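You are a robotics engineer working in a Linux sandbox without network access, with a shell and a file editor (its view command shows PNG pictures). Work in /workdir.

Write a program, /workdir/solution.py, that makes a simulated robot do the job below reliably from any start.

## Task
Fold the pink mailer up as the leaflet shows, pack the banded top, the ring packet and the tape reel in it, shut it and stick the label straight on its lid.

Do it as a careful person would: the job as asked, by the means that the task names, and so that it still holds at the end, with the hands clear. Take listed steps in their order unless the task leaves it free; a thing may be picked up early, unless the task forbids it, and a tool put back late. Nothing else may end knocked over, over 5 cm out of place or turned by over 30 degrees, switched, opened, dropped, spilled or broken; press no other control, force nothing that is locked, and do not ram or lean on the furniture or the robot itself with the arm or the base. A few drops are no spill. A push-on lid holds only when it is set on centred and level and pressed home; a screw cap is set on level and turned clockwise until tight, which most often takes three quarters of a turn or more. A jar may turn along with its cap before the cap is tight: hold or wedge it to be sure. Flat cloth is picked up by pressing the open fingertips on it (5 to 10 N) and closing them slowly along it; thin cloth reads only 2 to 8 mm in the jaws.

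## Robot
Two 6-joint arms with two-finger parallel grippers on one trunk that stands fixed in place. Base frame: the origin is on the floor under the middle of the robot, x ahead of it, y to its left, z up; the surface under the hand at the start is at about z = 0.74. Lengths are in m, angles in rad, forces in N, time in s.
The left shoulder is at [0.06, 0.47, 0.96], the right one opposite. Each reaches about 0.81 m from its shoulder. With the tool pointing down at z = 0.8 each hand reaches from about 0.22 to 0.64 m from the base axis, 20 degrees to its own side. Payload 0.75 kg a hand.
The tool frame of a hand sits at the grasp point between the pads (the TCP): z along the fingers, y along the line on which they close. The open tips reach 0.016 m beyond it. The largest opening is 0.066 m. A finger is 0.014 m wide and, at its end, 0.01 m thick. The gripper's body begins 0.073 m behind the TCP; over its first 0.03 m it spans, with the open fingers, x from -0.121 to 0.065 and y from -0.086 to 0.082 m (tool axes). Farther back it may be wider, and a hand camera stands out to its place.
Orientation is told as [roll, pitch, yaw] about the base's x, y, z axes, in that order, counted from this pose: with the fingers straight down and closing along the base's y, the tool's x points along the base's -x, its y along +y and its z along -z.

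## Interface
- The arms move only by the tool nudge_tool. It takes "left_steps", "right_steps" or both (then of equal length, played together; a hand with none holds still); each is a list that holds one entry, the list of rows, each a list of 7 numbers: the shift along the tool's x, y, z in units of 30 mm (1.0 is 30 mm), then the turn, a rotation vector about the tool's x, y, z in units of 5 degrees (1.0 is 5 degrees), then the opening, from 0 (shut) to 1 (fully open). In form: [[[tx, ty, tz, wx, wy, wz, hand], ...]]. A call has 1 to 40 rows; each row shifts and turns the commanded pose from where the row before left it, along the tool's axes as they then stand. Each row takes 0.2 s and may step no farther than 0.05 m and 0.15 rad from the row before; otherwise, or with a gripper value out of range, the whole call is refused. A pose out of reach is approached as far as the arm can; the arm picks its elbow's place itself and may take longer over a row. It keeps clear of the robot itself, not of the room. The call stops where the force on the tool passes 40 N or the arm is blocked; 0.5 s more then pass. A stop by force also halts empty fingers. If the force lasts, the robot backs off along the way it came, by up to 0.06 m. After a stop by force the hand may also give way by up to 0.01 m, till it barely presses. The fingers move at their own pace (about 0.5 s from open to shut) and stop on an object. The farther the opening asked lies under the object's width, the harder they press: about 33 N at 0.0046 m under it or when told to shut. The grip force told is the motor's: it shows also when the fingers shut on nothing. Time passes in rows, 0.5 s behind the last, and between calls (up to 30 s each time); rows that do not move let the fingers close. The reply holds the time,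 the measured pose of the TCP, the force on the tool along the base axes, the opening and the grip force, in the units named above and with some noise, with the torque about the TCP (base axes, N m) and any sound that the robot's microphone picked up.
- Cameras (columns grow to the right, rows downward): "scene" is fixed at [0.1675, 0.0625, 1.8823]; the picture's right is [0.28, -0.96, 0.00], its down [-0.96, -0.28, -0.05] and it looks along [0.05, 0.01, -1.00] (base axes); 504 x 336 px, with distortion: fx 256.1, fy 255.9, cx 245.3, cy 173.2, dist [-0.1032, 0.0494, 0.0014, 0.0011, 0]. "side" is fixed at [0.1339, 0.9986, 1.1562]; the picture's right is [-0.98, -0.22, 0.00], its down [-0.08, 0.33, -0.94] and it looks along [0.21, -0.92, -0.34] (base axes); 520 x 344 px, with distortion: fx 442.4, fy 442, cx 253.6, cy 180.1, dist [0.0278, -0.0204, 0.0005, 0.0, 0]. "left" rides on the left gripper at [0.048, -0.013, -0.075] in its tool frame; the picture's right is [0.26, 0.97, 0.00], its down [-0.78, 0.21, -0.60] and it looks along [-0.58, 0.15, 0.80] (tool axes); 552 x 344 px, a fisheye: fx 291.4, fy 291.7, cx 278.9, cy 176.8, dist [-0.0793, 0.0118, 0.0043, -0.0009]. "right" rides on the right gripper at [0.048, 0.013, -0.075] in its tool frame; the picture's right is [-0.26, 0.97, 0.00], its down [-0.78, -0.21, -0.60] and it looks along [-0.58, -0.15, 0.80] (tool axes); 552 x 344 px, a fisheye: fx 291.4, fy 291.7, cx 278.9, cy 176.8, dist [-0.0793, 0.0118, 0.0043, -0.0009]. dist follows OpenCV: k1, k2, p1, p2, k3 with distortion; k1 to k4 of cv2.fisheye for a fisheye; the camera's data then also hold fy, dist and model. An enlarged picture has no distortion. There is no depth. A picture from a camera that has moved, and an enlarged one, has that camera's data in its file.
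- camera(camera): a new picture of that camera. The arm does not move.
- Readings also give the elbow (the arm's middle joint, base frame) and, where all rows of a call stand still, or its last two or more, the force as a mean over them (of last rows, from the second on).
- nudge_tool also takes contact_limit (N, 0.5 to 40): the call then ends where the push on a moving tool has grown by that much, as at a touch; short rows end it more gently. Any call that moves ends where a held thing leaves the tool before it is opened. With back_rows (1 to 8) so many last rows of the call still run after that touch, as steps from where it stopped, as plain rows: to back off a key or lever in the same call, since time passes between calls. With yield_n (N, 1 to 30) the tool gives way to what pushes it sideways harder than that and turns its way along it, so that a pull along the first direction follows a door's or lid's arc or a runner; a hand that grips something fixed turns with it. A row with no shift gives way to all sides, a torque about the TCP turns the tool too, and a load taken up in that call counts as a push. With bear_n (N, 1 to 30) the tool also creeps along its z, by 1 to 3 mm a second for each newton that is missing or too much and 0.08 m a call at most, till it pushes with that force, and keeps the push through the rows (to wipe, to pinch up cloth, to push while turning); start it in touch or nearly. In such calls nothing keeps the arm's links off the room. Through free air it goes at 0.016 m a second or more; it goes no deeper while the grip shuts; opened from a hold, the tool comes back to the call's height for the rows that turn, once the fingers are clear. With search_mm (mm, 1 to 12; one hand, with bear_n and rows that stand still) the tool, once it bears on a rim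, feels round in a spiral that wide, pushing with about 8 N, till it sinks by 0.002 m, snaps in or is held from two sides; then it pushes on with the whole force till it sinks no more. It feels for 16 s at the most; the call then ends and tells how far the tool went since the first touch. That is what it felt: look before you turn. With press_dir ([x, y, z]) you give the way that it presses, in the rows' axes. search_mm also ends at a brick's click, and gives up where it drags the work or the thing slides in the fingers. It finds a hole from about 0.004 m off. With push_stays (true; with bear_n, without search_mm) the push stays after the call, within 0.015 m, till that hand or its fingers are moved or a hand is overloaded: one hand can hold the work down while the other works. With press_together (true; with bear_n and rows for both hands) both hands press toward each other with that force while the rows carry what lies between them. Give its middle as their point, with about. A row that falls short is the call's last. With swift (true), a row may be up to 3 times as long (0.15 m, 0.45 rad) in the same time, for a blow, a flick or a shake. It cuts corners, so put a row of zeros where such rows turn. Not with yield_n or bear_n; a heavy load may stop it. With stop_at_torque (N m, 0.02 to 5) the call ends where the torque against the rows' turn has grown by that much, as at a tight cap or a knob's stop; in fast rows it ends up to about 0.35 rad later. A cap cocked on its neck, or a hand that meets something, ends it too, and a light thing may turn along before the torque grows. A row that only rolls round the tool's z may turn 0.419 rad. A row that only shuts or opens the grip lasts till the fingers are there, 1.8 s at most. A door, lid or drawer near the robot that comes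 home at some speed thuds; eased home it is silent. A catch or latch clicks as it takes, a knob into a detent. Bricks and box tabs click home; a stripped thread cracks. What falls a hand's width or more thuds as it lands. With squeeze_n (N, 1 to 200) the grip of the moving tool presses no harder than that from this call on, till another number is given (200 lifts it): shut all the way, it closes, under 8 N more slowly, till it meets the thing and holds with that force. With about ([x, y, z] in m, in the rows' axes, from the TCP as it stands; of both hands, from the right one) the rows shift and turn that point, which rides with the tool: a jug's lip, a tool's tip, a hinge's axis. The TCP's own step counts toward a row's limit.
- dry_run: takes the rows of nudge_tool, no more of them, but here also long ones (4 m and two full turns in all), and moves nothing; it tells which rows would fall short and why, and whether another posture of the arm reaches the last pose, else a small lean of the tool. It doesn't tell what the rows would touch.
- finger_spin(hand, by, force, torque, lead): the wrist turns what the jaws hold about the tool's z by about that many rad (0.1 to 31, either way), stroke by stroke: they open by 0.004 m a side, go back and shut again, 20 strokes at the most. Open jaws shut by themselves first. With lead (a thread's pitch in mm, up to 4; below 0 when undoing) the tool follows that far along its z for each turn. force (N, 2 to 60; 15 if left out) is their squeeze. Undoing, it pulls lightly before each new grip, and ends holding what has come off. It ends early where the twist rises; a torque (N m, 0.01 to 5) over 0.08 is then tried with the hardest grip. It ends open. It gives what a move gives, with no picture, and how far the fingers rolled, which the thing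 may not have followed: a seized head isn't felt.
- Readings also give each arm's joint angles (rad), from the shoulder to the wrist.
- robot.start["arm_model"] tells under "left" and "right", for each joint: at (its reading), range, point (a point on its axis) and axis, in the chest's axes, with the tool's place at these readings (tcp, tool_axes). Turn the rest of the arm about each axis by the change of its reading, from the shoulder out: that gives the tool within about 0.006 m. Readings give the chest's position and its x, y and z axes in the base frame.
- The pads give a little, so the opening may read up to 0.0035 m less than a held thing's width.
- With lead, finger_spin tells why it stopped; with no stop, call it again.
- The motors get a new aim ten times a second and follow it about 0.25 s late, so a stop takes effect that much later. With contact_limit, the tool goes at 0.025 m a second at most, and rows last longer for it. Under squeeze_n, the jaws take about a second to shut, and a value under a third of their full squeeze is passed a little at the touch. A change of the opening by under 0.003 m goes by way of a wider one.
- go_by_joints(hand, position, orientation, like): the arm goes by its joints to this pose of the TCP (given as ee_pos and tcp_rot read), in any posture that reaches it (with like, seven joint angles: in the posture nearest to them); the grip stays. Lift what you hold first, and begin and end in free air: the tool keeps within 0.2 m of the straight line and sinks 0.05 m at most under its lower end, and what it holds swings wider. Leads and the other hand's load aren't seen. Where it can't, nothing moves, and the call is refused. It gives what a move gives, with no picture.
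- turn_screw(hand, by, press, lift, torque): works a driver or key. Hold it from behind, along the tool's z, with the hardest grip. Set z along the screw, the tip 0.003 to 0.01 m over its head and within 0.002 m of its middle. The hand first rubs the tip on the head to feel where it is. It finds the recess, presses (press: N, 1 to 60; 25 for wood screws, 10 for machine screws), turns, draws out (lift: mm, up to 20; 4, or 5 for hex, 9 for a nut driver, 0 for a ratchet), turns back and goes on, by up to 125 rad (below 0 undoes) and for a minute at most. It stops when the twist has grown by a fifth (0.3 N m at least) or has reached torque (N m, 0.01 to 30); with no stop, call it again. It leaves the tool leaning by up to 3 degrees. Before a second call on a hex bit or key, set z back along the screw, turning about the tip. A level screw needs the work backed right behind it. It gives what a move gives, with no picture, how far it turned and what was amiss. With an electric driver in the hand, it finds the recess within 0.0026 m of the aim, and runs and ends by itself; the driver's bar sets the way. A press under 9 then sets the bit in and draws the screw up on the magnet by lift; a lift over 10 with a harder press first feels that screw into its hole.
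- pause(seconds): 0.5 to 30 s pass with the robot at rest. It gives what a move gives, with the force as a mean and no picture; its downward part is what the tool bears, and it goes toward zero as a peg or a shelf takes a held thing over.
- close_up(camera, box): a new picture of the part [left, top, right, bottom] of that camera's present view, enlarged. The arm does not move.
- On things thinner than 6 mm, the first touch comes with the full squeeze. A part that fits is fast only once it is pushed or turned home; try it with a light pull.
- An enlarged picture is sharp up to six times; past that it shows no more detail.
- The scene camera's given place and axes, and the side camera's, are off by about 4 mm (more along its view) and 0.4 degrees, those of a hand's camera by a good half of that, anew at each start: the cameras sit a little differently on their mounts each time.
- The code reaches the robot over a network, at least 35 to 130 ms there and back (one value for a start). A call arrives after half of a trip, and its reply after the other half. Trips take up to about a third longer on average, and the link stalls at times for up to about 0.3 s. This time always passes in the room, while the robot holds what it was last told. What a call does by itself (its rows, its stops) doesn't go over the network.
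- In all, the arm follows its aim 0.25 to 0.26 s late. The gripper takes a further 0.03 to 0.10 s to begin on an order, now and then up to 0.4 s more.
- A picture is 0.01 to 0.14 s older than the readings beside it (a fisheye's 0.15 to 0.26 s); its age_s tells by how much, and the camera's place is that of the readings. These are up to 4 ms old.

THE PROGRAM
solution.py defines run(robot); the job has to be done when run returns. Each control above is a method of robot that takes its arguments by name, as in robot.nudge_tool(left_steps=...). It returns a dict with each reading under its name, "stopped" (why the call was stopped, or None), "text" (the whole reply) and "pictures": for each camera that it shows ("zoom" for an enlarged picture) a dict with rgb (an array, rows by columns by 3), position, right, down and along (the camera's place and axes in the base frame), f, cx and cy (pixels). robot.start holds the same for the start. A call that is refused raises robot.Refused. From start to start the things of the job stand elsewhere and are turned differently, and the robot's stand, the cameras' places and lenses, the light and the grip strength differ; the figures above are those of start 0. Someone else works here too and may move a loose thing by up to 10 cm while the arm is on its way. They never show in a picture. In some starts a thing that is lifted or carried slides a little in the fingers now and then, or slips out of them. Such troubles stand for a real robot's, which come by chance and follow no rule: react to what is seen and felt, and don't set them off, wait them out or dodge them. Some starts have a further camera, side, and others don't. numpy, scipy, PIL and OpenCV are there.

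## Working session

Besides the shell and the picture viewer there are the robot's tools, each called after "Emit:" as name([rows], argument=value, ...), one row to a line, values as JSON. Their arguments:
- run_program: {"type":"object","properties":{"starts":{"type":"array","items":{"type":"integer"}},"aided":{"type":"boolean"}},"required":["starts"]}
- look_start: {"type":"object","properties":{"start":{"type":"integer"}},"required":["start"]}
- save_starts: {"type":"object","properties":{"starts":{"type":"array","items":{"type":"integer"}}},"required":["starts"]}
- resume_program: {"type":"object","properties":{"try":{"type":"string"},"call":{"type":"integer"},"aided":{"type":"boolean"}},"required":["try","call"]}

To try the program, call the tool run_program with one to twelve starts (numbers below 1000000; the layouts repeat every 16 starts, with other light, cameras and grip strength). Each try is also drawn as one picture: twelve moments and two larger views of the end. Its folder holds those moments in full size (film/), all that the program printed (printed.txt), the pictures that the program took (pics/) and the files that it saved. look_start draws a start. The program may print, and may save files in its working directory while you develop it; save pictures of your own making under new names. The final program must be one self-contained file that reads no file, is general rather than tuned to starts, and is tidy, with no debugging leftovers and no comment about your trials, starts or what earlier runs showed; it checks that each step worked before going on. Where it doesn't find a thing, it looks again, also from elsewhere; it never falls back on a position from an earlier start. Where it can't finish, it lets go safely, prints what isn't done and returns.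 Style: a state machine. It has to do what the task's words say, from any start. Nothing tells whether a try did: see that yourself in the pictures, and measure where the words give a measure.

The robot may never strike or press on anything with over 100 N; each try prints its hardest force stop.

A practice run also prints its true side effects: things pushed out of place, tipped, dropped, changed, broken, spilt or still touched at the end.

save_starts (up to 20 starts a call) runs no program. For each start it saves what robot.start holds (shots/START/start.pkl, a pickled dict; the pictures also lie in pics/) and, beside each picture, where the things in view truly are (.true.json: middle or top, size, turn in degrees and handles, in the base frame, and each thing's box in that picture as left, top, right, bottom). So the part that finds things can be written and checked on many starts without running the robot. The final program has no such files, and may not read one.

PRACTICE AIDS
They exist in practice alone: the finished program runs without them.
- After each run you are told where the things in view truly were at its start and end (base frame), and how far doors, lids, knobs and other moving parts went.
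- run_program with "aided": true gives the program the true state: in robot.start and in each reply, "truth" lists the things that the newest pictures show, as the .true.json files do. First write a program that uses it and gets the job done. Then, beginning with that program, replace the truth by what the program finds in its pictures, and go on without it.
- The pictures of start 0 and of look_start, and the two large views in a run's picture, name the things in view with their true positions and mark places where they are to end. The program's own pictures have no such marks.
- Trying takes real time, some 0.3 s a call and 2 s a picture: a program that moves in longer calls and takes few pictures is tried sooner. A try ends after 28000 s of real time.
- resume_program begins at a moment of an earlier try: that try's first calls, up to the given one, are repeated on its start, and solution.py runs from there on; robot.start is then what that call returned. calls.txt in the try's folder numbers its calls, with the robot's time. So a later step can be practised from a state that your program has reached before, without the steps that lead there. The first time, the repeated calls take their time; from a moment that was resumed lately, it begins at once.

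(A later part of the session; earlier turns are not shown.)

```bash
cd /workdir; sed -n 400,760p src/c_work.py
```

```text
        def push(a, force=0):
            R, folds = tool(np.interp(a, [0, 80], [10, -20]) if wall == "back" else -20, 50, 10), {**self.folds, ear: a}
            return dict(p=against(R, folds, [ear], (113, 62 if wall == "back" else -62)), R=R, grip=0, speed=0.06,
                        force=force * panel_frames(folds)[ear][0][:, 2])

        entry = push(0)
        aside = entry["p"] + [0, 12 if wall == "back" else -12, 0]
        if self.tip(hand)[2] > 150:
            self.fly(hand, aside + [60, 0, 70], entry["R"])
        self.go(hand, dict(entry, p=aside + [35, 0, 35], speed=0.1), dict(entry, p=aside), free=True)
        self.go(hand, *[push(a, np.interp(a, [0, 40], [0, 5])) for a in np.linspace(0, angle, 9)], dict(rows=5))
        self.go(hand, push(60), dict(p=push(60)["p"] + [45, 0, 25]), free=True)
        self.folds["%s %s ear" % (hand, wall)] = 60

    def spread_ears(self, hand):
        """Push in between two folded ears and spread the fingers, so that the ears stay in by themselves."""
        self.go(hand, dict(p=vec(150, -10, 70), R=tool(-12, 52), grip=0.62), dict(p=vec(122, 0, 22)), free=True)
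        self.go(hand, dict(p=vec(52, 0, 18), force=-4 * EX, speed=0.05))
        entered = np.linalg.norm(self.miss(hand)) < 15
        if entered:
            self.go(hand, dict(grip=0.84, rows=4))
            self.body.call("pause", seconds=12)
            self.folds.update({hand + " front ear": 88, hand + " back ear": 88})
        self.go(hand, dict(grip=0.55, force=0 * EZ), dict(p=vec(115, 0, 24), speed=0.05), dict(p=vec(170, -20, 100)), free=True)
        require(entered, "the %s ears are not folded in" % hand)

    def stand_flap(self, hand):
        """Stand the pinched side flap upright, which leaves it standing half way."""
        def held(outer, top):
            folds = {"right outer": outer, "right top": top / 2, "right inner": top / 2}
            return dict(p=self.point("right inner", FLAP_GRIP, folds), R=pad_tool(0, 90 - outer - top), speed=0.06)

        self.go(hand, *[held(*x) for x in np.linspace((10, 52), (88, 4), 8)[1:]], dict(rows=5))
        self.go(hand, *[held(*x) for x in np.linspace((88, 4), (48, 22), 4)[1:]], dict(grip=0.5))
        self.go(hand, dict(p=self.tip(hand) + [25, 0, 45]), free=True)
        self.folds.update({hand + " outer": 45, hand + " top": 8, hand + " inner": 8})

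    def die(self, u, w, lean, grip, spin=0, **rest):
        """The hand over a side wall, with the end of its outer pad at u and w; `spin` turns it about the inner pad."""
        R = pad_tool(0, lean, -4, 90)
        inner = vec(u, -16, w) - 66 * grip * R[:, 1] * np.sign(R[0, 1])
        R = R @ rot_z(np.radians(spin))
        return dict(p=inner + 33 * grip * R[:, 1] * np.sign(R[0, 1]), R=R, grip=grip, **{"speed": 0.05, **rest})

    def fly_die(self, hand, *pose):
        way = self.die(*pose)
        self.fly(hand, way["p"], way["R"], CAMERA_AHEAD)

    def roll_flap(self, hand):
        """Push a side flap up and roll its inner wall over with one finger, while the other backs its outer wall,
        then press the two together and slide the tab into its slot."""
        die, clicks = self.die, self.body.clicks
        if self.folds[hand + " top"] < 30:
            self.fly_die(hand, 280, 190, 33, 1, 55)
            self.go(hand, die(265, 120, 33, 1, 55, speed=0.1), die(255, 56, 33, 1, 55, speed=0.1), free=True)
            sweep = die(135, 54, 33, 1, 28), die(92, 42, 25, 0.9, 10)
        else:
            # A flap that was rolled before hangs over the ears, so its outer wall has to come up first.
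            self.fly_die(hand, 170, 150, 42, 1)
            self.go(hand, die(162, 50, 42, 1), free=True)
            sweep = die(87, 50, 42, 1), die(86, 42, 25, 0.9)
        self.folds.update({hand + " top": 42, hand + " inner": 64})
        self.go(hand, *sweep, die(85, 36, 0, 0.7), die(85, 20, 0, 0.58), free=True)
        self.go(hand, die(85, 22, 0, 0.35, rows=3), die(84.5, 25, 0, 0.14, rows=3), dict(grip=0), dict(rows=2), squeeze_n=200)
        self.go(hand, dict(rows=3), die(82, 20, 0, 0, force=-15 * EZ, rows=6), dict(rows=3), squeeze_n=6)
        self.go(hand, dict(force=0 * EZ), die(85, 22, 0, 0.35), squeeze_n=200)
        self.go(hand, dict(grip=0.5), die(96, 100, 0, 0.5, speed=0.08), free=True)
        if self.body.clicks == clicks:
            self.go(hand, die(75, 92, 0, 0), die(75, 77, 0, 0, speed=0.03), dict(force=-21 * EZ), dict(rows=10))
            self.go(hand, dict(force=0 * EZ), die(75, 100, 0, 0), die(96, 130, 0, 0.5), free=True)

    def carry(self, hand, goal):
        """Take the mailer by a rolled side wall and slide it to a place."""
        self.fly_die(hand, 96, 170, 0, 0.5)
        self.go(hand, self.die(96, 100, 0, 0.5, speed=0.1), self.die(96, 45, 0, 0.5), free=True)
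        self.go(hand, dict(grip=0), dict(rows=2))
        path = [Place(*x) for x in np.linspace(self.place.x, goal.x, 5)[1:]]
        self.place = goal
        self.go(hand, *[self.die(80, 46, 0, 0, place=place) for place in path], dict(grip=0.5), dict(rows=2),
                self.die(96, 100, 0, 0.5), free=True)

    # -- the goods

    def table_views(self):
        """Pictures of the table, first its left side, with the left arm out of the way; each with its corners."""
        self.body.jump("left", vec(0.16, 0.62, 1.05), rot_z(0.9) @ DOWN)
        for low, high in (((0.19, 0.14), (0.62, 0.72)), ((0.19, -0.35), (0.62, 0.3))):
            yield self.body.from_above(corners(low, high, TABLE), 0), low, high
        for y in (0.55, 0.35, 0.15, -0.05):
            yield self.overlook("left", 0.38, y), (0.19, y - 0.16), (0.62, y + 0.16)

    def search_good(self, name):
        for view, low, high in self.table_views():
            spot = find_good(view, name, low, high, TABLE + 0.014)
            if spot is not None:
                return spot
        raise Trouble("the %s was not found" % name)

    def grasp_turns(self, name, spot, posture):
        """The turns and postures of the left hand over a thing: first those clear of the room and near to a posture."""
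        arm, p = self.arms["left"], vec(*spot[:2], TABLE + 0.004)
        room = np.r_[BASE_EDGE, rim_points(self.place, self.folds, self.body.scene.t)]
        options = []
        for yaw in spot[2] + np.radians(np.arange(0, 360, 15 if name == "tape reel" else 180)):
            R = rot_z(yaw) @ DOWN
            q = arm.solve(p, R, posture)
            if q is not None and abs(q[5]) < 2.85:
                options.append((abs(q[5] - posture[5]) + max(0, 45 - body_clearance(p, R, room)) / 6, yaw, q))
        return [option[1:] for option in sorted(options, key=lambda option: option[0])]

    def hover(self, name, spot, posture):
        """Bring the left hand's camera straight over a thing, and give the hand's turn."""
        for yaw, q in self.grasp_turns(name, spot, posture):
            R = rot_z(yaw) @ DOWN @ rot_y(np.radians(20))
            with suppress(Refusal):
                self.body.jump("left", vec(*spot[:2], TABLE + 0.2) - R @ vec(0.048, 0, -0.091), R, q)
                return yaw
        raise Trouble("the %s is out of reach" % name)

    def pick(self, name, spot, posture):
        """Look at a thing from above with the hand's camera, and again just before gripping it, and lift it."""
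        def sighting(view):
            return find_good(view, name, spot[:2] - 0.09, spot[:2] + 0.09, TABLE + 0.02, MM)

        body, grip = self.body, min(1, (GOODS[name][1] + 13) / 66)
        yaw = self.hover(name, spot, posture)
        view = body.picture("left")
        seen = sighting(view)
        require(seen is not None and np.linalg.norm(seen[:2] - spot[:2]) < 0.02, "the %s is not where it was" % name)
        R = rot_z(yaw if name == "tape reel" else yaw + wrap(seen[2] - yaw, np.pi)) @ DOWN
        fingers = [seen[:2] + side * (33 * grip + 4) * MM * R[:2, 1] for side in (1, -1)]
        p = vec(*seen[:2], TABLE + 0.003 + BOARD * any(on_board(view, finger) for finger in fingers))
        body.move({"left": [Way(p + 0.07 * EZ, R, grip), Way(p + 0.028 * EZ, speed=0.05)]}, free=True)
        body.settle("left")
        body.move({"left": [Way(rows=2)]})
        again = sighting(body.picture("left"))
        require(again is None or np.linalg.norm(again[:2] - seen[:2]) < 0.015, "the %s has been moved" % name)
        body.move({"left": [Way(p, speed=0.04)]})
        require(body.error("left")[2] < 0.008, "the fingers did not get round the %s" % name)
        body.move({"left": [Way(grip=0, rows=4), Way(rows=2)]}, squeeze_n=200)
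        self.check_held(name)
        self.carried["left"] = p, R, 0.005
        body.move({"left": [Way(vec(*p[:2], CARRY_HEIGHT))]}, holding=True)
        self.check_held(name)

    def check_held(self, name):
        require(abs(self.arms["left"].width / MM - GOODS[name][1]) < 8, "the %s is not in the hand" % name)

    def move_aside(self, name, spots, plan, least_y):
        spot = spots.pop(name)
        goal = free_spot(plan, name, spot, spots, least_y)
        self.pick(name, spot, PLAIN)
        self.body.move({"left": [Way(goal + 0.1 * EZ), Way(goal + 0.02 * EZ), Way(goal + 0.002 * EZ, speed=0.03)]}, holding=True)
        del self.carried["left"]
        self.body.move({"left": [Way(grip=1, rows=3), Way(rows=2), Way(goal + 0.12 * EZ)]}, free=True)

    def lay_in(self, name, spot):
        """Pick one of the goods up and lay it in the mailer, on top of those before it."""
        p, R, near = {"banded top": (vec(0, 9, 42), pad_tool(-90, 20, 0, 90), PLAIN),
                      "ring packet": (vec(0, 6, 25), pad_tool(0, 0, -12, 90), CAMERA_AHEAD),
                      "tape reel": (vec(0, 6, 41), pad_tool(0, 0, -12, 90), CAMERA_AHEAD)}[name]
        arm, over = self.arms["left"], p - (125 - p[2]) * R[:, 2]
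        beside = self.way("left", vec(200, -40, 145), R, speed=0.1)
        posture = arm.reach(beside.p, beside.R, near)
        self.pick(name, spot, posture)
        half_way = Way((arm.pose(arm.aim)[0] + beside.p) / 2, arm.pose((arm.aim + posture) / 2)[1], speed=0.1)
        self.body.move({"left": [half_way, beside, self.way("left", over)]}, holding=True)
        self.body.settle("left")
        self.go("left", dict(p=p, speed=0.05), holding=True)
        self.check_held(name)
        short = self.miss("left")[2]
        require(short < 20, "the %s did not go into the mailer" % name)
        del self.carried["left"]
        self.go("left", dict(p=p - max(0, 1.3 * short - 4) * R[:, 2]), dict(grip=(arm.width + 0.009) / 0.066, rows=3), dict(rows=2),
                dict(p=over, speed=0.06), free=True)
        middle, top = self.place.origin[:2], TABLE + 0.02 + 0.016 * list(GOODS).index(name)
        inside = find_good(self.body.picture("left"), name, middle - (0.06, 0.1), middle + (0.06, 0.1), top, MM)
        self.body.move({"left": [beside]}, free=True)
        require(inside is not None, "the %s does not show in the mailer" % name)

    # -- shutting the lid

    def beside(self, panel, u, v, d, rise, folds, **rest):
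        """The hand coming from the side, `rise` degrees off level, closing across a panel, `d` mm before its point (u, v)."""
        R, t = panel_frames({**self.folds, **folds})[panel]
        return dict(p=R @ vec(u, v, CARD / 2 + d) + t, R=R @ turn(-np.pi / 2 * EX) @ tool(0, 90 - rise), **rest)

    def roll_tuck(self, hand):
        """Take the tuck flap from the side and roll it over."""
        def at(lid, tuck, u=55, **rest):
            return self.beside("tuck", u, 255, 0, 4, {"lid": lid, "tuck": tuck}, speed=0.06, **rest)

        lid, tuck = self.folds.get("lid", 0), self.folds.get("tuck", 0)
        self.fly(hand, at(lid, tuck, 170)["p"] + 20 * EZ, at(lid, tuck)["R"], SIDE_ON)
        self.go(hand, at(lid, tuck, 150, grip=0.6), at(lid, tuck, 90), free=True)
        self.body.settle(hand)
        self.go(hand, at(lid, tuck), dict(grip=0.12, rows=3), dict(grip=0), dict(rows=2), squeeze_n=12)
        self.check_pinch(hand)
        self.go(hand, *[at(lid + (24 - lid) * t ** 0.7, tuck + (102 - tuck) * t) for t in np.linspace(0, 1, 9)[1:]])
        self.go(hand, at(16, 78), at(8, 54), dict(grip=0.5, rows=3), at(8, 54, 175), free=True, squeeze_n=200)
        self.folds.update(lid=8, tuck=54)

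    def pinch_wing(self, hand):
        """Sweep a wing in with the front finger till the rear one is behind the lid, and pinch it flat."""
        def at(u, s, d, grip=0.55, speed=0.05, **rest):
            return self.beside("lid", u, 122.2 + s, d, 30, {}, grip=grip, speed=speed, **rest)

        self.fly(hand, at(190, 90, -38)["p"], at(190, 90, -38)["R"], SIDE_ON)
        self.go(hand, at(190, 90, -38), at(116, 52, -38), free=True)
        self.body.settle(hand)
        self.go(hand, at(116, 52, -28), at(110, 53, -7), at(97, 55, 7), at(79, 57, 12), at(60, 56, 10), at(54, 56, 8, 0.35),
                at(54, 56, 3, 0.13, rows=4), dict(rows=18), squeeze_n=200)
        self.go(hand, at(56, 56, 10), at(115, 62, 10), at(190, 100, 10, speed=0.1), free=True)
        self.folds[hand + " wing"] = 88

    def astride(self, lid, tuck=None, grip=1, lean=10):
        """The hand over the ridge between lid and tuck flap: its front fingertip on the flap, its rear one on the lid.
        Wide open, only the front one touches; with no angle for the flap, only the rear one."""
        R = pad_tool(-90, lean, 25, 90)
        frames = panel_frames({"back": 90, "lid": lid, "tuck": tuck or 0})
        front = -R[:, 1] * np.sign(R[1, 1])

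        def touch(panel, finger):
            axes, shift = frames[panel]
            ends = [finger * (33 * grip + y) * front + x * R[:, 0] for x in (-7, 7) for y in (0, 10)]
            return axes[:, 2], axes[:, 2] @ shift - max(ends @ axes[:, 2])

        def along(panel, finger, v):
            axes, shift = frames[panel]
            return axes[:, 1], v + axes[:, 1] @ (shift - finger * 33 * grip * front)

        if tuck is None:
            conditions, force = [touch("lid", -1), along("lid", -1, 172)], -8 * EZ
        else:
            conditions, force = [touch("tuck", 1), along("tuck", 1, 263) if grip == 1 else touch("lid", -1)], 0 * EZ
        return dict(p=np.linalg.solve(*zip((EX, -45), *conditions)), R=R, grip=grip, force=force, speed=0.04)

    def tuck_in(self, hand):
        """Steer the tuck flap in behind the front wall while the other hand backs the box, and press the lid down."""
        stop, R = other(hand), tool(25, 60)
        behind = against(R, {"back": 87}, ["back"], (55, 79))
        self.fly(stop, behind + [100, 10, 70], R)
        self.go(stop, dict(p=behind + [50, 12, 15], R=R, grip=0), dict(p=behind + [0, 8, 0]), free=True)
        self.body.settle(stop)
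        self.go(stop, dict(p=behind, speed=0.02))
        lid = self.folds["lid"] + self.folds["back"] - 90
        first = self.astride(lid, self.folds["tuck"])
        first["p"][1] += 73 * cosd(self.folds["back"])
        self.fly(hand, first["p"] + [30, 0, 45], first["R"])
        self.go(hand, dict(first, p=first["p"] + 12 * EZ), free=True)
        self.body.settle(hand)
        rolling = [(a + share * max(0, lid - 3), tuck) for a, tuck, share in ((3, 68, 1), (7, 82, 0.9), (12, 96, 0.4), (16, 104, 0))]
        self.go(hand, first, *[self.astride(*angles) for angles in rolling], self.astride(22, 109, 0.74))
        for tuck in (117, 123):
            self.go(hand, *[self.astride(a, tuck, 0.74) for a in (32, 40, 48, 56)], dict(rows=2))
            if self.miss(hand)[2] < 5:
                break
        else:
            raise Trouble("the tuck flap does not pass the front wall")
        self.go(hand, self.astride(63, 111, 0.72), *[self.astride(a, lean=lean) for a, lean in ((72, -5), (82, -20), (94, -20))], dict(rows=10))
        self.go(hand, dict(force=0 * EZ), dict(p=self.tip(hand) + [20, 0, 60]), dict(p=vec(120, -36, 170), speed=0.12), free=True)
        self.go(stop, dict(p=behind + [10, 7, 0]), dict(p=behind + [100, 10, 70]), free=True)
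        self.folds.update(lid=95, tuck=82)

    def press_lid(self, hand):
        """Press the lid home near its front edge."""
        def at(lid):
            return dict(p=against(R, {"back": 83, "lid": lid}, ["lid"], (0, 198)), R=R, grip=0, speed=0.04)

        R, lid = tool(-30, 15), min(self.folds["lid"], 90)
        self.fly(hand, at(lid)["p"] + [20, 0, 70], R)
        self.go(hand, dict(at(lid), p=at(lid)["p"] + 12 * EZ), free=True)
        self.body.settle(hand)
        self.go(hand, *[at(a) for a in np.linspace(lid, 97, 5)], dict(force=-6 * EZ), dict(rows=15))
        self.go(hand, dict(force=0 * EZ), dict(p=at(97)["p"] + [20, 0, 70], speed=0.06), free=True)
        self.folds.update(lid=97, tuck=82)

    # -- the label

    def search_label(self):
        """Look for the label on its feeder, first with the right arm out of the way, then with that hand's camera."""
        self.body.jump("right", vec(0.16, -0.62, 1.05), rot_z(-0.9) @ DOWN)
        for low, high in (((0.19, -0.62), (0.52, -0.15)), ((0.17, -0.8), (0.66, 0.1))):
            label = find_label(self.body.from_above(corners(low, high, FEEDER_TOP), 0), low, high)
            if label:
                return label
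        for y in (-0.5, -0.3):
            label = find_label(self.overlook("right", 0.35, y), (0.19, y - 0.16), (0.55, y + 0.16))
            if label:
                return label
        raise Trouble("the label was not found")

    def peel(self, label):
        """Look at the label with the hand's camera, pinch the corner that overhangs the feeder, and lift it off."""
        over = self.way("right", vec(20, -45, 160), tool(0, 20, 90), place=label)
        self.body.jump("right", over.p, over.R)
        self.go("right", dict(grip=1, rows=3))
        seen = find_label(self.body.picture("right"), label.x[:2] - 0.09, label.x[:2] + 0.09, MM,
                          np.degrees(label.x[2]) + vec(-6, 0, 6))
        require(seen, "the label is not where it was")
        R, p = tool(0, 60, 90), vec(*LABEL_PINCH, 75)
        entry = self.way("right", p - 60 * R[:, 2] + [0, -15, 15], R, place=seen)
        self.body.jump("right", entry.p, entry.R, SIDE_ON)
        self.go("right", dict(p=p + [35, -8, 4], R=R, grip=0.3, place=seen), free=True)
        self.body.settle("right")
        self.go("right", dict(p=p, speed=0.03, place=seen), dict(grip=0, rows=3), dict(rows=3),
                dict(p=p + [0, -2, 45], speed=0.03, place=seen), dict(p=p + [0, 0, 85], place=seen), squeeze_n=200)
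        self.carried["right"] = seen.at(p + 20 * EZ), seen.R @ R, -1

    def label_goal(self):
        return self.point("lid", (20, 169.7), self.folds) + CARD / 2 * EZ

    def see_label(self, centre, slope):
        """How far a label over the lid is from a point, and its turn."""
        view = self.body.from_above(self.place.at(centre + corners((-60, -60), (60, 60), 0)))
        found = fit_label(view, self.place, centre, slope)
        require(found is not None, "the label does not show over the lid")
        return found

    def lay_label(self):
        """Line the held label up over the lid by eye, tack it with the other hand, and let go."""
        goal = vec(*self.label_goal()[:2], 76)
        R, p = tool(0, 75, 90), goal + [LABEL_PINCH[0] - 4, LABEL_PINCH[1], 14]
        self.go("right", dict(p=p + [120, 0, 65], R=R, speed=0.1), dict(p=p + 16 * EZ), free=True)
        for _ in range(4):
            self.body.settle("right", within=MM)
            miss = self.see_label(goal + [1, 0, self.tip("right")[2] - 84], vec(0.38, -0.06)) + [0, 0, LABEL_DROOP]
            back = rot_z(-miss[2])
            p, R = goal + back @ (vec(*self.tip("right")[:2], p[2]) - goal - [miss[0], miss[1], 0]), back @ R
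            if np.abs(miss / [3, 1.2, 0.015]).max() < 1:
                break
            self.go("right", dict(p=p + 16 * EZ, R=R, speed=0.03), free=True)
        self.go("right", dict(p=p, R=R, speed=0.02))
        del self.carried["right"]
        tack = goal * [-1, 1, 1] + [19, 0, 4]
        self.fly("left", tack + [60, 0, 80], tool(0, 30))
        self.go("left", dict(p=tack + 12 * EZ, R=tool(0, 30), grip=0.7), free=True)
        self.body.settle("left")
        self.go("left", dict(p=tack, speed=0.02), dict(force=-6 * EZ), dict(rows=3))
        self.go("right", dict(p=p + 4 * EZ, grip=0.15, rows=3), dict(rows=2), dict(p=p + [30, 0, 4], speed=0.02),
                dict(p=p + [90, 0, 40]), free=True)
        self.go("left", dict(force=0 * EZ), dict(p=tack + [10, 0, 50]), free=True)

    def dab(self, middle):
        """Press the label down all over with the shut fingertips."""
        R, ways = tool(0, 5), []
        for k, u in enumerate((22, 7, -7, -22)):
            for v in vec(-32, -11, 11, 32) * (-1) ** k:
                p = middle * [-1, 1, 1] + [u, v, 0]
                ways += [dict(p=p + 9 * EZ, R=R, grip=0), dict(p=p, speed=0.04), dict(force=-6 * EZ), dict(rows=2),
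                         dict(p=p + 9 * EZ, force=0 * EZ)]
        self.fly("left", ways[0]["p"] + 60 * EZ, R)
        self.go("left", *ways, dict(p=ways[-1]["p"] + 60 * EZ), free=True)
```

Emit:
run_program(starts=[72,73,74,75,76,77,78,79,80,81,82,83], aided=true)

```text
start 72: the program ran to its end; ended at 941 s after 452 calls; force stops 0; side effects: order box lid is still touched; order box flap is still touched; picture: runs/102_start72/film.png
truly, at the start (base frame, m): pink mailer middle [0.299, 0.013, 0.741], turned -63.0 degrees; banded top middle [0.469, 0.357, 0.757], turned -84.0 degrees; pink mailer inside top [0.302, 0.015, 0.743], turned -63.0 degrees; ring packet middle [0.395, 0.529, 0.748], turned 124.0 degrees; tape reel middle [0.325, 0.326, 0.757], turned -88.0 degrees; label middle [0.326, -0.347, 0.815], turned -88.0 degrees; small green board middle [0.399, 0.354, 0.744], turned -88.0 degrees; pink mailer front wall middle [0.223, -0.026, 0.741], turned to -0.0 degrees (shut 90.0, open 0.0); pink mailer back wall middle [0.375, 0.052, 0.741], turned to -0.0 degrees (shut 90.0, open 0.0); pink mailer left outer wall middle [0.244, 0.12, 0.741], turned to -0.0 degrees (shut 90.0, open 0.0); pink mailer left front ear middle [0.178, 0.065, 0.741], turned to -0.0 degrees (shut 90.0, open 0.0); pink mailer right outer wall middle [0.354, -0.094, 0.741], turned to -0.0 degrees (shut 90.0, open 0.0); pink mailer right front ear middle [0.27, -0.116, 0.741], turned to -0.0 degrees (shut 90.0, open 0.0); pink mailer left back ear middle [0.327, 0.142, 0.741], turned to 0.0 degrees (shut 90.0, open 0.0); pink mailer right back ear middle [0.42, -0.039, 0.741], turned to 0.0 degrees (shut 90.0, open 0.0); pink mailer left wall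 top middle [0.226, 0.155, 0.741], turned to 0.0 degrees (shut 90.0, open 0.0)
truly, at the end (base frame, m): pink mailer middle [0.237, 0.411, 0.928], turned 0.0 degrees; banded top middle [0.239, 0.426, 0.939], turned 2.0 degrees; pink mailer inside top [0.237, 0.415, 0.93], turned 0.0 degrees; ring packet middle [0.246, 0.419, 0.954], turned 91.0 degrees; tape reel middle [0.243, 0.43, 0.972], turned -42.0 degrees; label middle [0.326, -0.347, 0.815], turned -88.0 degrees; pink mailer right lid wing middle [0.333, 0.428, 1.032], turned to 91.5 degrees (shut 90.0, open 0.0); pink mailer lid middle [0.263, 0.454, 1.049], turned to -4.3 degrees (shut 90.0, open 0.0); pink mailer tuck flap middle [0.271, 0.422, 1.086], turned to 105.4 degrees (shut 90.0, open 0.0); pink mailer right wall top middle [0.331, 0.407, 0.983], turned to 86.6 degrees (shut 90.0, open 0.0); pink mailer right inner wall middle [0.32, 0.409, 0.949], turned to 92.8 degrees (shut 90.0, open 0.0); pink mailer back wall middle [0.245, 0.457, 0.967], turned to 91.0 degrees (shut 90.0, open 0.0); pink mailer right back ear middle [0.323, 0.436, 0.947], turned to 89.4 degrees (shut 90.0, open 0.0); pink mailer right outer wall middle [0.326, 0.409, 0.946], turned to 89.6 degrees (shut 90.0, open 0.0); pink mailer left lid wing middle [0.194, 0.428, 1.062], turned to 92.5 degrees (shut 90.0, open 0.0); pink mailer right front ear middle [0.323, 0.378, 0.946], turned to 89.4 degrees (shut 90.0, open 0.0)
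truly, parts that move: pink mailer front wall turns from 90 (shut) to 0 (open) degrees: -0 at the start, -0 to 140.7 on the way, 84.1 at the end; pink mailer back wall turns from 90 (shut) to 0 (open) degrees: -0 at the start, -0.7 to 92.8 on the way, 91 at the end; pink mailer left outer wall turns from 90 (shut) to 0 (open) degrees: -0 at the start, -0.8 to 90.4 on the way, 89.6 at the end; pink mailer left front ear turns from 90 (shut) to 0 (open) degrees: -0 at the start, -8.5 to 158.3 on the way, 89.4 at the end; pink mailer right outer wall turns from 90 (shut) to 0 (open) degrees: -0 at the start, -1.3 to 90.4 on the way, 89.6 at the end; pink mailer right front ear turns from 90 (shut) to 0 (open) degrees: -0 at the start, -8.5 to 159 on the way, 89.4 at the end; pink mailer left back ear turns from 90 (shut) to 0 (open) degrees: 0 at the start, -21.6 to 146.7 on the way, 89.4 at the end; pink mailer right back ear turns from 90 (shut) to 0 (open) degrees: 0 at the start, -21.6 to 148.5 on the way, 89.4 at the end
Stopped: the mailer does not look as it should. Not done: shut the lid; stick the label on.

start 73: the program ran to its end; ended at 1071 s after 490 calls; force stops 0; side effects: none; picture: runs/102_start73/film.png
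truly, at the start (base frame, m): pink mailer middle [0.355, 0.087, 0.741], turned -82.0 degrees; banded top middle [0.426, 0.525, 0.754], turned 14.0 degrees; pink mailer inside top [0.359, 0.087, 0.743], turned -82.0 degrees; ring packet middle [0.505, 0.423, 0.757], turned -113.0 degrees; tape reel middle [0.426, 0.398, 0.757], turned -105.0 degrees; label middle [0.375, -0.325, 0.815], turned -90.0 degrees; pink mailer left inner wall middle [0.327, 0.284, 0.741], turned to 0.0 degrees (shut 90.0, open 0.0); pink mailer left wall top middle [0.333, 0.245, 0.741], turned to 0.0 degrees (shut 90.0, open 0.0); pink mailer right front ear middle [0.285, -0.025, 0.741], turned to -0.0 degrees (shut 90.0, open 0.0); pink mailer front wall middle [0.27, 0.075, 0.741], turned to -0.0 degrees (shut 90.0, open 0.0); pink mailer left outer wall middle [0.338, 0.206, 0.741], turned to -0.0 degrees (shut 90.0, open 0.0); pink mailer right outer wall middle [0.371, -0.032, 0.741], turned to -0.0 degrees (shut 90.0, open 0.0); pink mailer left back ear middle [0.424, 0.199, 0.741], turned to 0.0 degrees (shut 90.0, open 0.0); pink mailer right wall top middle [0.377, -0.072, 0.741], turned to 0.0 degrees (shut 90.0, open 0.0); pink mailer left front ear middle [0.257, 0.176, 0.741], turned to -0.0 degrees (shut 90.0, open 0.0); pink mailer right inner wall middle [0.382, -0.11, 0.741], turned to 0.0 degrees (shut 90.0, open 0.0)
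truly, at the end (base frame, m): pink mailer middle [0.341, 0.023, 0.741], turned -95.0 degrees; tape reel middle [0.346, 0.025, 0.784], turned -156.0 degrees; label middle [0.35, 0.001, 0.818], turned -94.0 degrees; label feeder middle [0.415, -0.325, 0.777], turned -90.0 degrees; small green board middle [0.505, 0.402, 0.744], turned -105.0 degrees; pink mailer left wall top middle [0.348, 0.103, 0.814], turned to 92.7 degrees (shut 90.0, open 0.0); pink mailer left front ear middle [0.317, 0.106, 0.778], turned to 89.4 degrees (shut 90.0, open 0.0); pink mailer left outer wall middle [0.348, 0.107, 0.778], turned to 89.6 degrees (shut 90.0, open 0.0); pink mailer left lid wing middle [0.357, 0.094, 0.789], turned to 91.2 degrees (shut 90.0, open 0.0); pink mailer left inner wall middle [0.348, 0.1, 0.779], turned to 86.7 degrees (shut 90.0, open 0.0); pink mailer left back ear middle [0.379, 0.101, 0.779], turned to 89.4 degrees (shut 90.0, open 0.0); pink mailer right wall top middle [0.335, -0.057, 0.814], turned to 93.7 degrees (shut 90.0, open 0.0); skirt on a hanger middle [0.598, -0.725, 1.092], turned -178.0 degrees; pink mailer right outer wall middle [0.335, -0.06, 0.778], turned to 89.6 degrees (shut 90.0, open 0.0)
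truly, parts that move: pink mailer left inner wall turns from 90 (shut) to 0 (open) degrees: 0 at the start, -0.1 to 109.3 on the way, 86.7 at the end; pink mailer left wall top turns from 90 (shut) to 0 (open) degrees: 0 at the start, -3.7 to 94.1 on the way, 92.7 at the end; pink mailer right front ear turns from 90 (shut) to 0 (open) degrees: -0 at the start, -9.2 to 156.9 on the way, 89.4 at the end; pink mailer front wall turns from 90 (shut) to 0 (open) degrees: -0 at the start, -0 to 141.1 on the way, 84.6 at the end; pink mailer left outer wall turns from 90 (shut) to 0 (open) degrees: -0 at the start, -1.1 to 90.4 on the way, 89.6 at the end; pink mailer right outer wall turns from 90 (shut) to 0 (open) degrees: -0 at the start, -0.5 to 90.1 on the way, 89.6 at the end; pink mailer left back ear turns from 90 (shut) to 0 (open) degrees: 0 at the start, -18.7 to 147.3 on the way, 89.4 at the end; pink mailer right wall top turns from 90 (shut) to 0 (open) degrees: 0 at the start, -1 to 94.8 on the way, 93.7 at the end

start 74: the program ran to its end; ended at 966 s after 493 calls; force stops 1, the hardest at 40 N; side effects: order label is still touched; picture: runs/102_start74/film.png
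truly, at the start (base frame, m): pink mailer middle [0.326, 0.057, 0.741], turned -69.0 degrees; banded top middle [0.422, 0.396, 0.757], turned -81.0 degrees; pink mailer inside top [0.33, 0.059, 0.743], turned -69.0 degrees; ring packet middle [0.268, 0.511, 0.748], turned -83.0 degrees; tape reel middle [0.279, 0.359, 0.757], turned -85.0 degrees; label middle [0.275, -0.325, 0.815], turned -90.0 degrees; pink mailer front wall middle [0.247, 0.027, 0.741], turned to -0.0 degrees (shut 90.0, open 0.0); pink mailer right front ear middle [0.284, -0.068, 0.741], turned to -0.0 degrees (shut 90.0, open 0.0); pink mailer right outer wall middle [0.369, -0.055, 0.741], turned to -0.0 degrees (shut 90.0, open 0.0); pink mailer left front ear middle [0.211, 0.122, 0.741], turned to -0.0 degrees (shut 90.0, open 0.0); pink mailer back wall middle [0.406, 0.088, 0.741], turned to -0.0 degrees (shut 90.0, open 0.0); pink mailer left outer wall middle [0.283, 0.169, 0.741], turned to -0.0 degrees (shut 90.0, open 0.0); pink mailer right wall top middle [0.384, -0.092, 0.741], turned to 0.0 degrees (shut 90.0, open 0.0); pink mailer right back ear middle [0.441, -0.007, 0.741], turned to 0.0 degrees (shut 90.0, open 0.0); small green board middle [0.352, 0.39, 0.744], turned -85.0 degrees; pink mailer left back ear middle [0.368, 0.182, 0.741], turned to 0.0 degrees (shut 90.0, open 0.0)
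truly, at the end (base frame, m): pink mailer middle [0.351, 0.035, 0.741], turned -89.0 degrees; label middle [0.352, -0.427, 1.006], turned -163.0 degrees; label feeder middle [0.317, -0.319, 0.777], turned -94.0 degrees; small green board middle [0.352, 0.39, 0.744], turned -85.0 degrees; skirt on a hanger middle [0.498, -0.725, 1.092], turned -178.0 degrees; pink mailer left wall top middle [0.35, 0.115, 0.814], turned to 94.3 degrees (shut 90.0, open 0.0); pink mailer left outer wall middle [0.35, 0.119, 0.778], turned to 89.6 degrees (shut 90.0, open 0.0); pink mailer left lid wing middle [0.353, 0.107, 0.786], turned to 90.6 degrees (shut 90.0, open 0.0); pink mailer right wall top middle [0.352, -0.045, 0.814], turned to 94.1 degrees (shut 90.0, open 0.0); blouse on a hanger middle [0.494, -0.802, 1.118], turned 178.0 degrees
truly, parts that move: pink mailer front wall turns from 90 (shut) to 0 (open) degrees: -0 at the start, -0 to 140.8 on the way, 89.2 at the end; pink mailer right front ear turns from 90 (shut) to 0 (open) degrees: -0 at the start, -8.6 to 158.5 on the way, 89.4 at the end; pink mailer right outer wall turns from 90 (shut) to 0 (open) degrees: -0 at the start, -0.7 to 90 on the way, 89.6 at the end; pink mailer left front ear turns from 90 (shut) to 0 (open) degrees: -0 at the start, -8.6 to 157.2 on the way, 89.5 at the end; pink mailer back wall turns from 90 (shut) to 0 (open) degrees: -0 at the start, -0.6 to 92.8 on the way, 91 at the end; pink mailer left outer wall turns from 90 (shut) to 0 (open) degrees: -0 at the start, -1.2 to 90.4 on the way, 89.6 at the end; pink mailer right wall top turns from 90 (shut) to 0 (open) degrees: 0 at the start, -1.8 to 94.3 on the way, 94.1 at the end; pink mailer right back ear turns from 90 (shut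) to 0 (open) degrees: 0 at the start, -17.6 to 147.5 on the way, 89.4 at the end
Stopped: the label was not found. Not done: stick the label on.

start 75: the program ran to its end; ended at 756 s after 388 calls; force stops 0; side effects: none; picture: runs/102_start75/film.png
truly, at the start (base frame, m): pink mailer middle [0.348, -0.078, 0.741], turned -119.0 degrees; banded top middle [0.537, 0.413, 0.754], turned -3.0 degrees; pink mailer inside top [0.352, -0.08, 0.743], turned -119.0 degrees; ring packet middle [0.422, 0.336, 0.757], turned -95.0 degrees; tape reel middle [0.354, 0.288, 0.757], turned -87.0 degrees; label middle [0.325, -0.364, 0.815], turned -91.0 degrees; pink mailer front wall middle [0.274, -0.037, 0.741], turned to -0.0 degrees (shut 90.0, open 0.0); pink mailer back wall middle [0.423, -0.119, 0.741], turned to -0.0 degrees (shut 90.0, open 0.0); pink mailer left outer wall middle [0.406, 0.027, 0.741], turned to -0.0 degrees (shut 90.0, open 0.0); pink mailer left front ear middle [0.324, 0.052, 0.741], turned to -0.0 degrees (shut 90.0, open 0.0); pink mailer right outer wall middle [0.29, -0.183, 0.741], turned to -0.0 degrees (shut 90.0, open 0.0); pink mailer left back ear middle [0.471, -0.03, 0.741], turned to 0.0 degrees (shut 90.0, open 0.0); pink mailer right front ear middle [0.225, -0.126, 0.741], turned to -0.0 degrees (shut 90.0, open 0.0); small green board middle [0.428, 0.317, 0.744], turned -87.0 degrees; pink mailer right back ear middle [0.372, -0.207, 0.741], turned to 0.0 degrees (shut 90.0, open 0.0); pink mailer left wall top middle [0.426, 0.062, 0.741], turned to 0.0 degrees (shut 90.0, open 0.0)
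truly, at the end (base frame, m): pink mailer middle [0.358, 0.021, 0.741], turned -91.0 degrees; banded top middle [0.362, 0.02, 0.751], turned -91.0 degrees; pink mailer inside top [0.362, 0.021, 0.743], turned -91.0 degrees; ring packet middle [0.364, 0.02, 0.768], turned 179.0 degrees; tape reel middle [0.354, 0.288, 0.757], turned -87.0 degrees; label middle [0.325, -0.364, 0.815], turned -91.0 degrees; label feeder middle [0.365, -0.365, 0.777], turned -91.0 degrees; small green board middle [0.428, 0.316, 0.744], turned -87.0 degrees; pink mailer left lid wing middle [0.421, 0.118, 0.86], turned to 0.5 degrees (shut 90.0, open 0.0); pink mailer left wall top middle [0.36, 0.101, 0.814], turned to 94.3 degrees (shut 90.0, open 0.0); pink mailer right lid wing middle [0.418, -0.079, 0.86], turned to -0.7 degrees (shut 90.0, open 0.0); pink mailer left outer wall middle [0.36, 0.104, 0.778], turned to 89.7 degrees (shut 90.0, open 0.0); pink mailer left inner wall middle [0.36, 0.097, 0.778], turned to 85.1 degrees (shut 90.0, open 0.0); pink mailer left back ear middle [0.391, 0.1, 0.778], turned to 89.4 degrees (shut 90.0, open 0.0); pink mailer tuck flap middle [0.428, 0.02, 0.941], turned to -0.0 degrees (shut 90.0, open 0.0); pink mailer right wall top middle [0.357, -0.059, 0.815], turned to 81.8 degrees (shut 90.0, open 0.0)
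truly, parts that move: pink mailer front wall turns from 90 (shut) to 0 (open) degrees: -0 at the start, -0 to 139.4 on the way, 91 at the end; pink mailer back wall turns from 90 (shut) to 0 (open) degrees: -0 at the start, -0.7 to 92.8 on the way, 84.5 at the end; pink mailer left outer wall turns from 90 (shut) to 0 (open) degrees: -0 at the start, -0.4 to 90.5 on the way, 89.7 at the end; pink mailer left front ear turns from 90 (shut) to 0 (open) degrees: -0 at the start, -6.4 to 160.7 on the way, 90 at the end; pink mailer right outer wall turns from 90 (shut) to 0 (open) degrees: -0 at the start, -0.6 to 90 on the way, 89.7 at the end; pink mailer left back ear turns from 90 (shut) to 0 (open) degrees: 0 at the start, -14.5 to 149.4 on the way, 89.4 at the end; pink mailer right front ear turns from 90 (shut) to 0 (open) degrees: -0 at the start, -6.4 to 156.5 on the way, 89.4 at the end; pink mailer right back ear turns from 90 (shut) to 0 (open) degrees: 0 at the start, -14.5 to 149.8 on the way, 89.4 at the end
Stopped: the tape reel has been moved. Not done: pack the tape reel; shut the lid; stick the label on.

start 76: the program ran to its end; ended at 1013 s after 504 calls; force stops 0; side effects: order box lid is still touched; order box flap is still touched; picture: runs/102_start76/film.png
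truly, at the start (base frame, m): pink mailer middle [0.313, -0.024, 0.741], turned -114.0 degrees; banded top middle [0.413, 0.353, 0.757], turned -89.0 degrees; pink mailer inside top [0.317, -0.026, 0.743], turned -114.0 degrees; ring packet middle [0.278, 0.512, 0.748], turned 108.0 degrees; tape reel middle [0.267, 0.335, 0.757], turned -93.0 degrees; label middle [0.274, -0.325, 0.815], turned -90.0 degrees; pink mailer back wall middle [0.392, -0.06, 0.741], turned to -0.0 degrees (shut 90.0, open 0.0); pink mailer right back ear middle [0.348, -0.151, 0.741], turned to 0.0 degrees (shut 90.0, open 0.0); pink mailer right outer wall middle [0.264, -0.134, 0.741], turned to -0.0 degrees (shut 90.0, open 0.0); pink mailer left back ear middle [0.432, 0.034, 0.741], turned to 0.0 degrees (shut 90.0, open 0.0); pink mailer lid middle [0.468, -0.094, 0.741], turned to -0.0 degrees (shut 90.0, open 0.0); pink mailer front wall middle [0.236, 0.011, 0.741], turned to -0.0 degrees (shut 90.0, open 0.0); pink mailer left outer wall middle [0.363, 0.085, 0.741], turned to -0.0 degrees (shut 90.0, open 0.0); pink mailer right lid wing middle [0.426, -0.183, 0.741], turned to 0.0 degrees (shut 90.0, open 0.0); pink mailer right wall top middle [0.248, -0.17, 0.741], turned to 0.0 degrees (shut 90.0, open 0.0); small green board middle [0.343, 0.356, 0.744], turned -93.0 degrees
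truly, at the end (base frame, m): pink mailer middle [0.242, 0.396, 0.936], turned 0.0 degrees; banded top middle [0.243, 0.405, 0.945], turned 0.0 degrees; pink mailer inside top [0.242, 0.4, 0.937], turned 0.0 degrees; ring packet middle [0.248, 0.407, 0.961], turned 91.0 degrees; tape reel middle [0.295, 0.419, 0.951], turned -8.0 degrees; label middle [0.274, -0.325, 0.815], turned -90.0 degrees; pink mailer right lid wing middle [0.334, 0.424, 1.034], turned to 91.2 degrees (shut 90.0, open 0.0); pink mailer lid middle [0.264, 0.451, 1.05], turned to 4.5 degrees (shut 90.0, open 0.0); pink mailer tuck flap middle [0.271, 0.42, 1.083], turned to 112.8 degrees (shut 90.0, open 0.0); pink mailer right wall top middle [0.334, 0.404, 0.992], turned to 93.8 degrees (shut 90.0, open 0.0); pink mailer right inner wall middle [0.324, 0.4, 0.957], turned to 85.6 degrees (shut 90.0, open 0.0); pink mailer right outer wall middle [0.331, 0.4, 0.956], turned to 89.6 degrees (shut 90.0, open 0.0); pink mailer right back ear middle [0.326, 0.427, 0.952], turned to 89.4 degrees (shut 90.0, open 0.0); pink mailer back wall middle [0.248, 0.448, 0.968], turned to 91.0 degrees (shut 90.0, open 0.0); pink mailer right front ear middle [0.328, 0.373, 0.957], turned to 89.4 degrees (shut 90.0, open 0.0); pink mailer left lid wing middle [0.194, 0.424, 1.062], turned to 90.8 degrees (shut 90.0, open 0.0)
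truly, parts that move: pink mailer back wall turns from 90 (shut) to 0 (open) degrees: -0 at the start, -0.7 to 92.8 on the way, 91 at the end; pink mailer right back ear turns from 90 (shut) to 0 (open) degrees: 0 at the start, -13.3 to 146.3 on the way, 89.4 at the end; pink mailer right outer wall turns from 90 (shut) to 0 (open) degrees: -0 at the start, -1.2 to 90 on the way, 89.6 at the end; pink mailer left back ear turns from 90 (shut) to 0 (open) degrees: 0 at the start, -13.3 to 145.4 on the way, 89.4 at the end; pink mailer lid turns from 90 (shut) to 0 (open) degrees: -0 at the start, -1.5 to 28.7 on the way, 4.5 at the end; pink mailer front wall turns from 90 (shut) to 0 (open) degrees: -0 at the start, -0 to 138.3 on the way, 90.4 at the end; pink mailer left outer wall turns from 90 (shut) to 0 (open) degrees: -0 at the start, -0.5 to 90.4 on the way, 89.6 at the end; pink mailer right lid wing turns from 90 (shut) to 0 (open) degrees: 0 at the start, -8.4 to 159.5 on the way, 91.2 at the end
Stopped: the mailer does not look as it should. Not done: shut the lid; stick the label on.

start 77: the program ran to its end; ended at 892 s after 437 calls; force stops 0; side effects: order box lid is still touched; order box flap is still touched; picture: runs/102_start77/film.png
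truly, at the start (base frame, m): pink mailer middle [0.296, -0.115, 0.741], turned -110.0 degrees; banded top middle [0.424, 0.33, 0.757], turned -87.0 degrees; pink mailer inside top [0.3, -0.117, 0.743], turned -110.0 degrees; ring packet middle [0.349, 0.351, 0.757], turned -99.0 degrees; tape reel middle [0.279, 0.306, 0.757], turned -91.0 degrees; label middle [0.274, -0.425, 0.815], turned -90.0 degrees; pink mailer front wall middle [0.216, -0.087, 0.741], turned to -0.0 degrees (shut 90.0, open 0.0); pink mailer left front ear middle [0.251, 0.008, 0.741], turned to -0.0 degrees (shut 90.0, open 0.0); pink mailer left outer wall middle [0.337, -0.002, 0.741], turned to -0.0 degrees (shut 90.0, open 0.0); pink mailer left inner wall middle [0.363, 0.072, 0.741], turned to 0.0 degrees (shut 90.0, open 0.0); pink mailer back wall middle [0.377, -0.144, 0.741], turned to -0.0 degrees (shut 90.0, open 0.0); pink mailer right front ear middle [0.183, -0.183, 0.741], turned to -0.0 degrees (shut 90.0, open 0.0); pink mailer right outer wall middle [0.256, -0.228, 0.741], turned to -0.0 degrees (shut 90.0, open 0.0); pink mailer left wall top middle [0.35, 0.035, 0.741], turned to 0.0 degrees (shut 90.0, open 0.0); pink mailer left back ear middle [0.41, -0.048, 0.741], turned to 0.0 degrees (shut 90.0, open 0.0); small green board middle [0.354, 0.331, 0.744], turned -91.0 degrees
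truly, at the end (base frame, m): pink mailer middle [0.328, 0.419, 0.897], turned 1.0 degrees; banded top middle [0.322, 0.419, 0.905], turned 0.0 degrees; pink mailer inside top [0.327, 0.423, 0.898], turned 1.0 degrees; ring packet middle [0.311, 0.42, 0.918], turned -89.0 degrees; tape reel middle [0.271, 0.424, 0.896], turned -2.0 degrees; label middle [0.274, -0.425, 0.815], turned -90.0 degrees; pink mailer right lid wing middle [0.334, 0.426, 1.034], turned to 86.2 degrees (shut 90.0, open 0.0); pink mailer tuck flap middle [0.254, 0.414, 1.027], turned to 114.2 degrees (shut 90.0, open 0.0); pink mailer lid middle [0.267, 0.451, 1.003], turned to 6.5 degrees (shut 90.0, open 0.0); pink mailer right wall top middle [0.361, 0.414, 1.0], turned to 82.5 degrees (shut 90.0, open 0.0); pink mailer right inner wall middle [0.375, 0.416, 0.968], turned to 96.9 degrees (shut 90.0, open 0.0); pink mailer right outer wall middle [0.382, 0.417, 0.97], turned to 89.7 degrees (shut 90.0, open 0.0); pink mailer right back ear middle [0.379, 0.443, 0.968], turned to 89.4 degrees (shut 90.0, open 0.0); pink mailer right front ear middle [0.381, 0.39, 0.965], turned to 89.9 degrees (shut 90.0, open 0.0); pink mailer back wall middle [0.307, 0.464, 0.931], turned to 91.0 degrees (shut 90.0, open 0.0); pink mailer left lid wing middle [0.209, 0.424, 0.962], turned to 92.5 degrees (shut 90.0, open 0.0)
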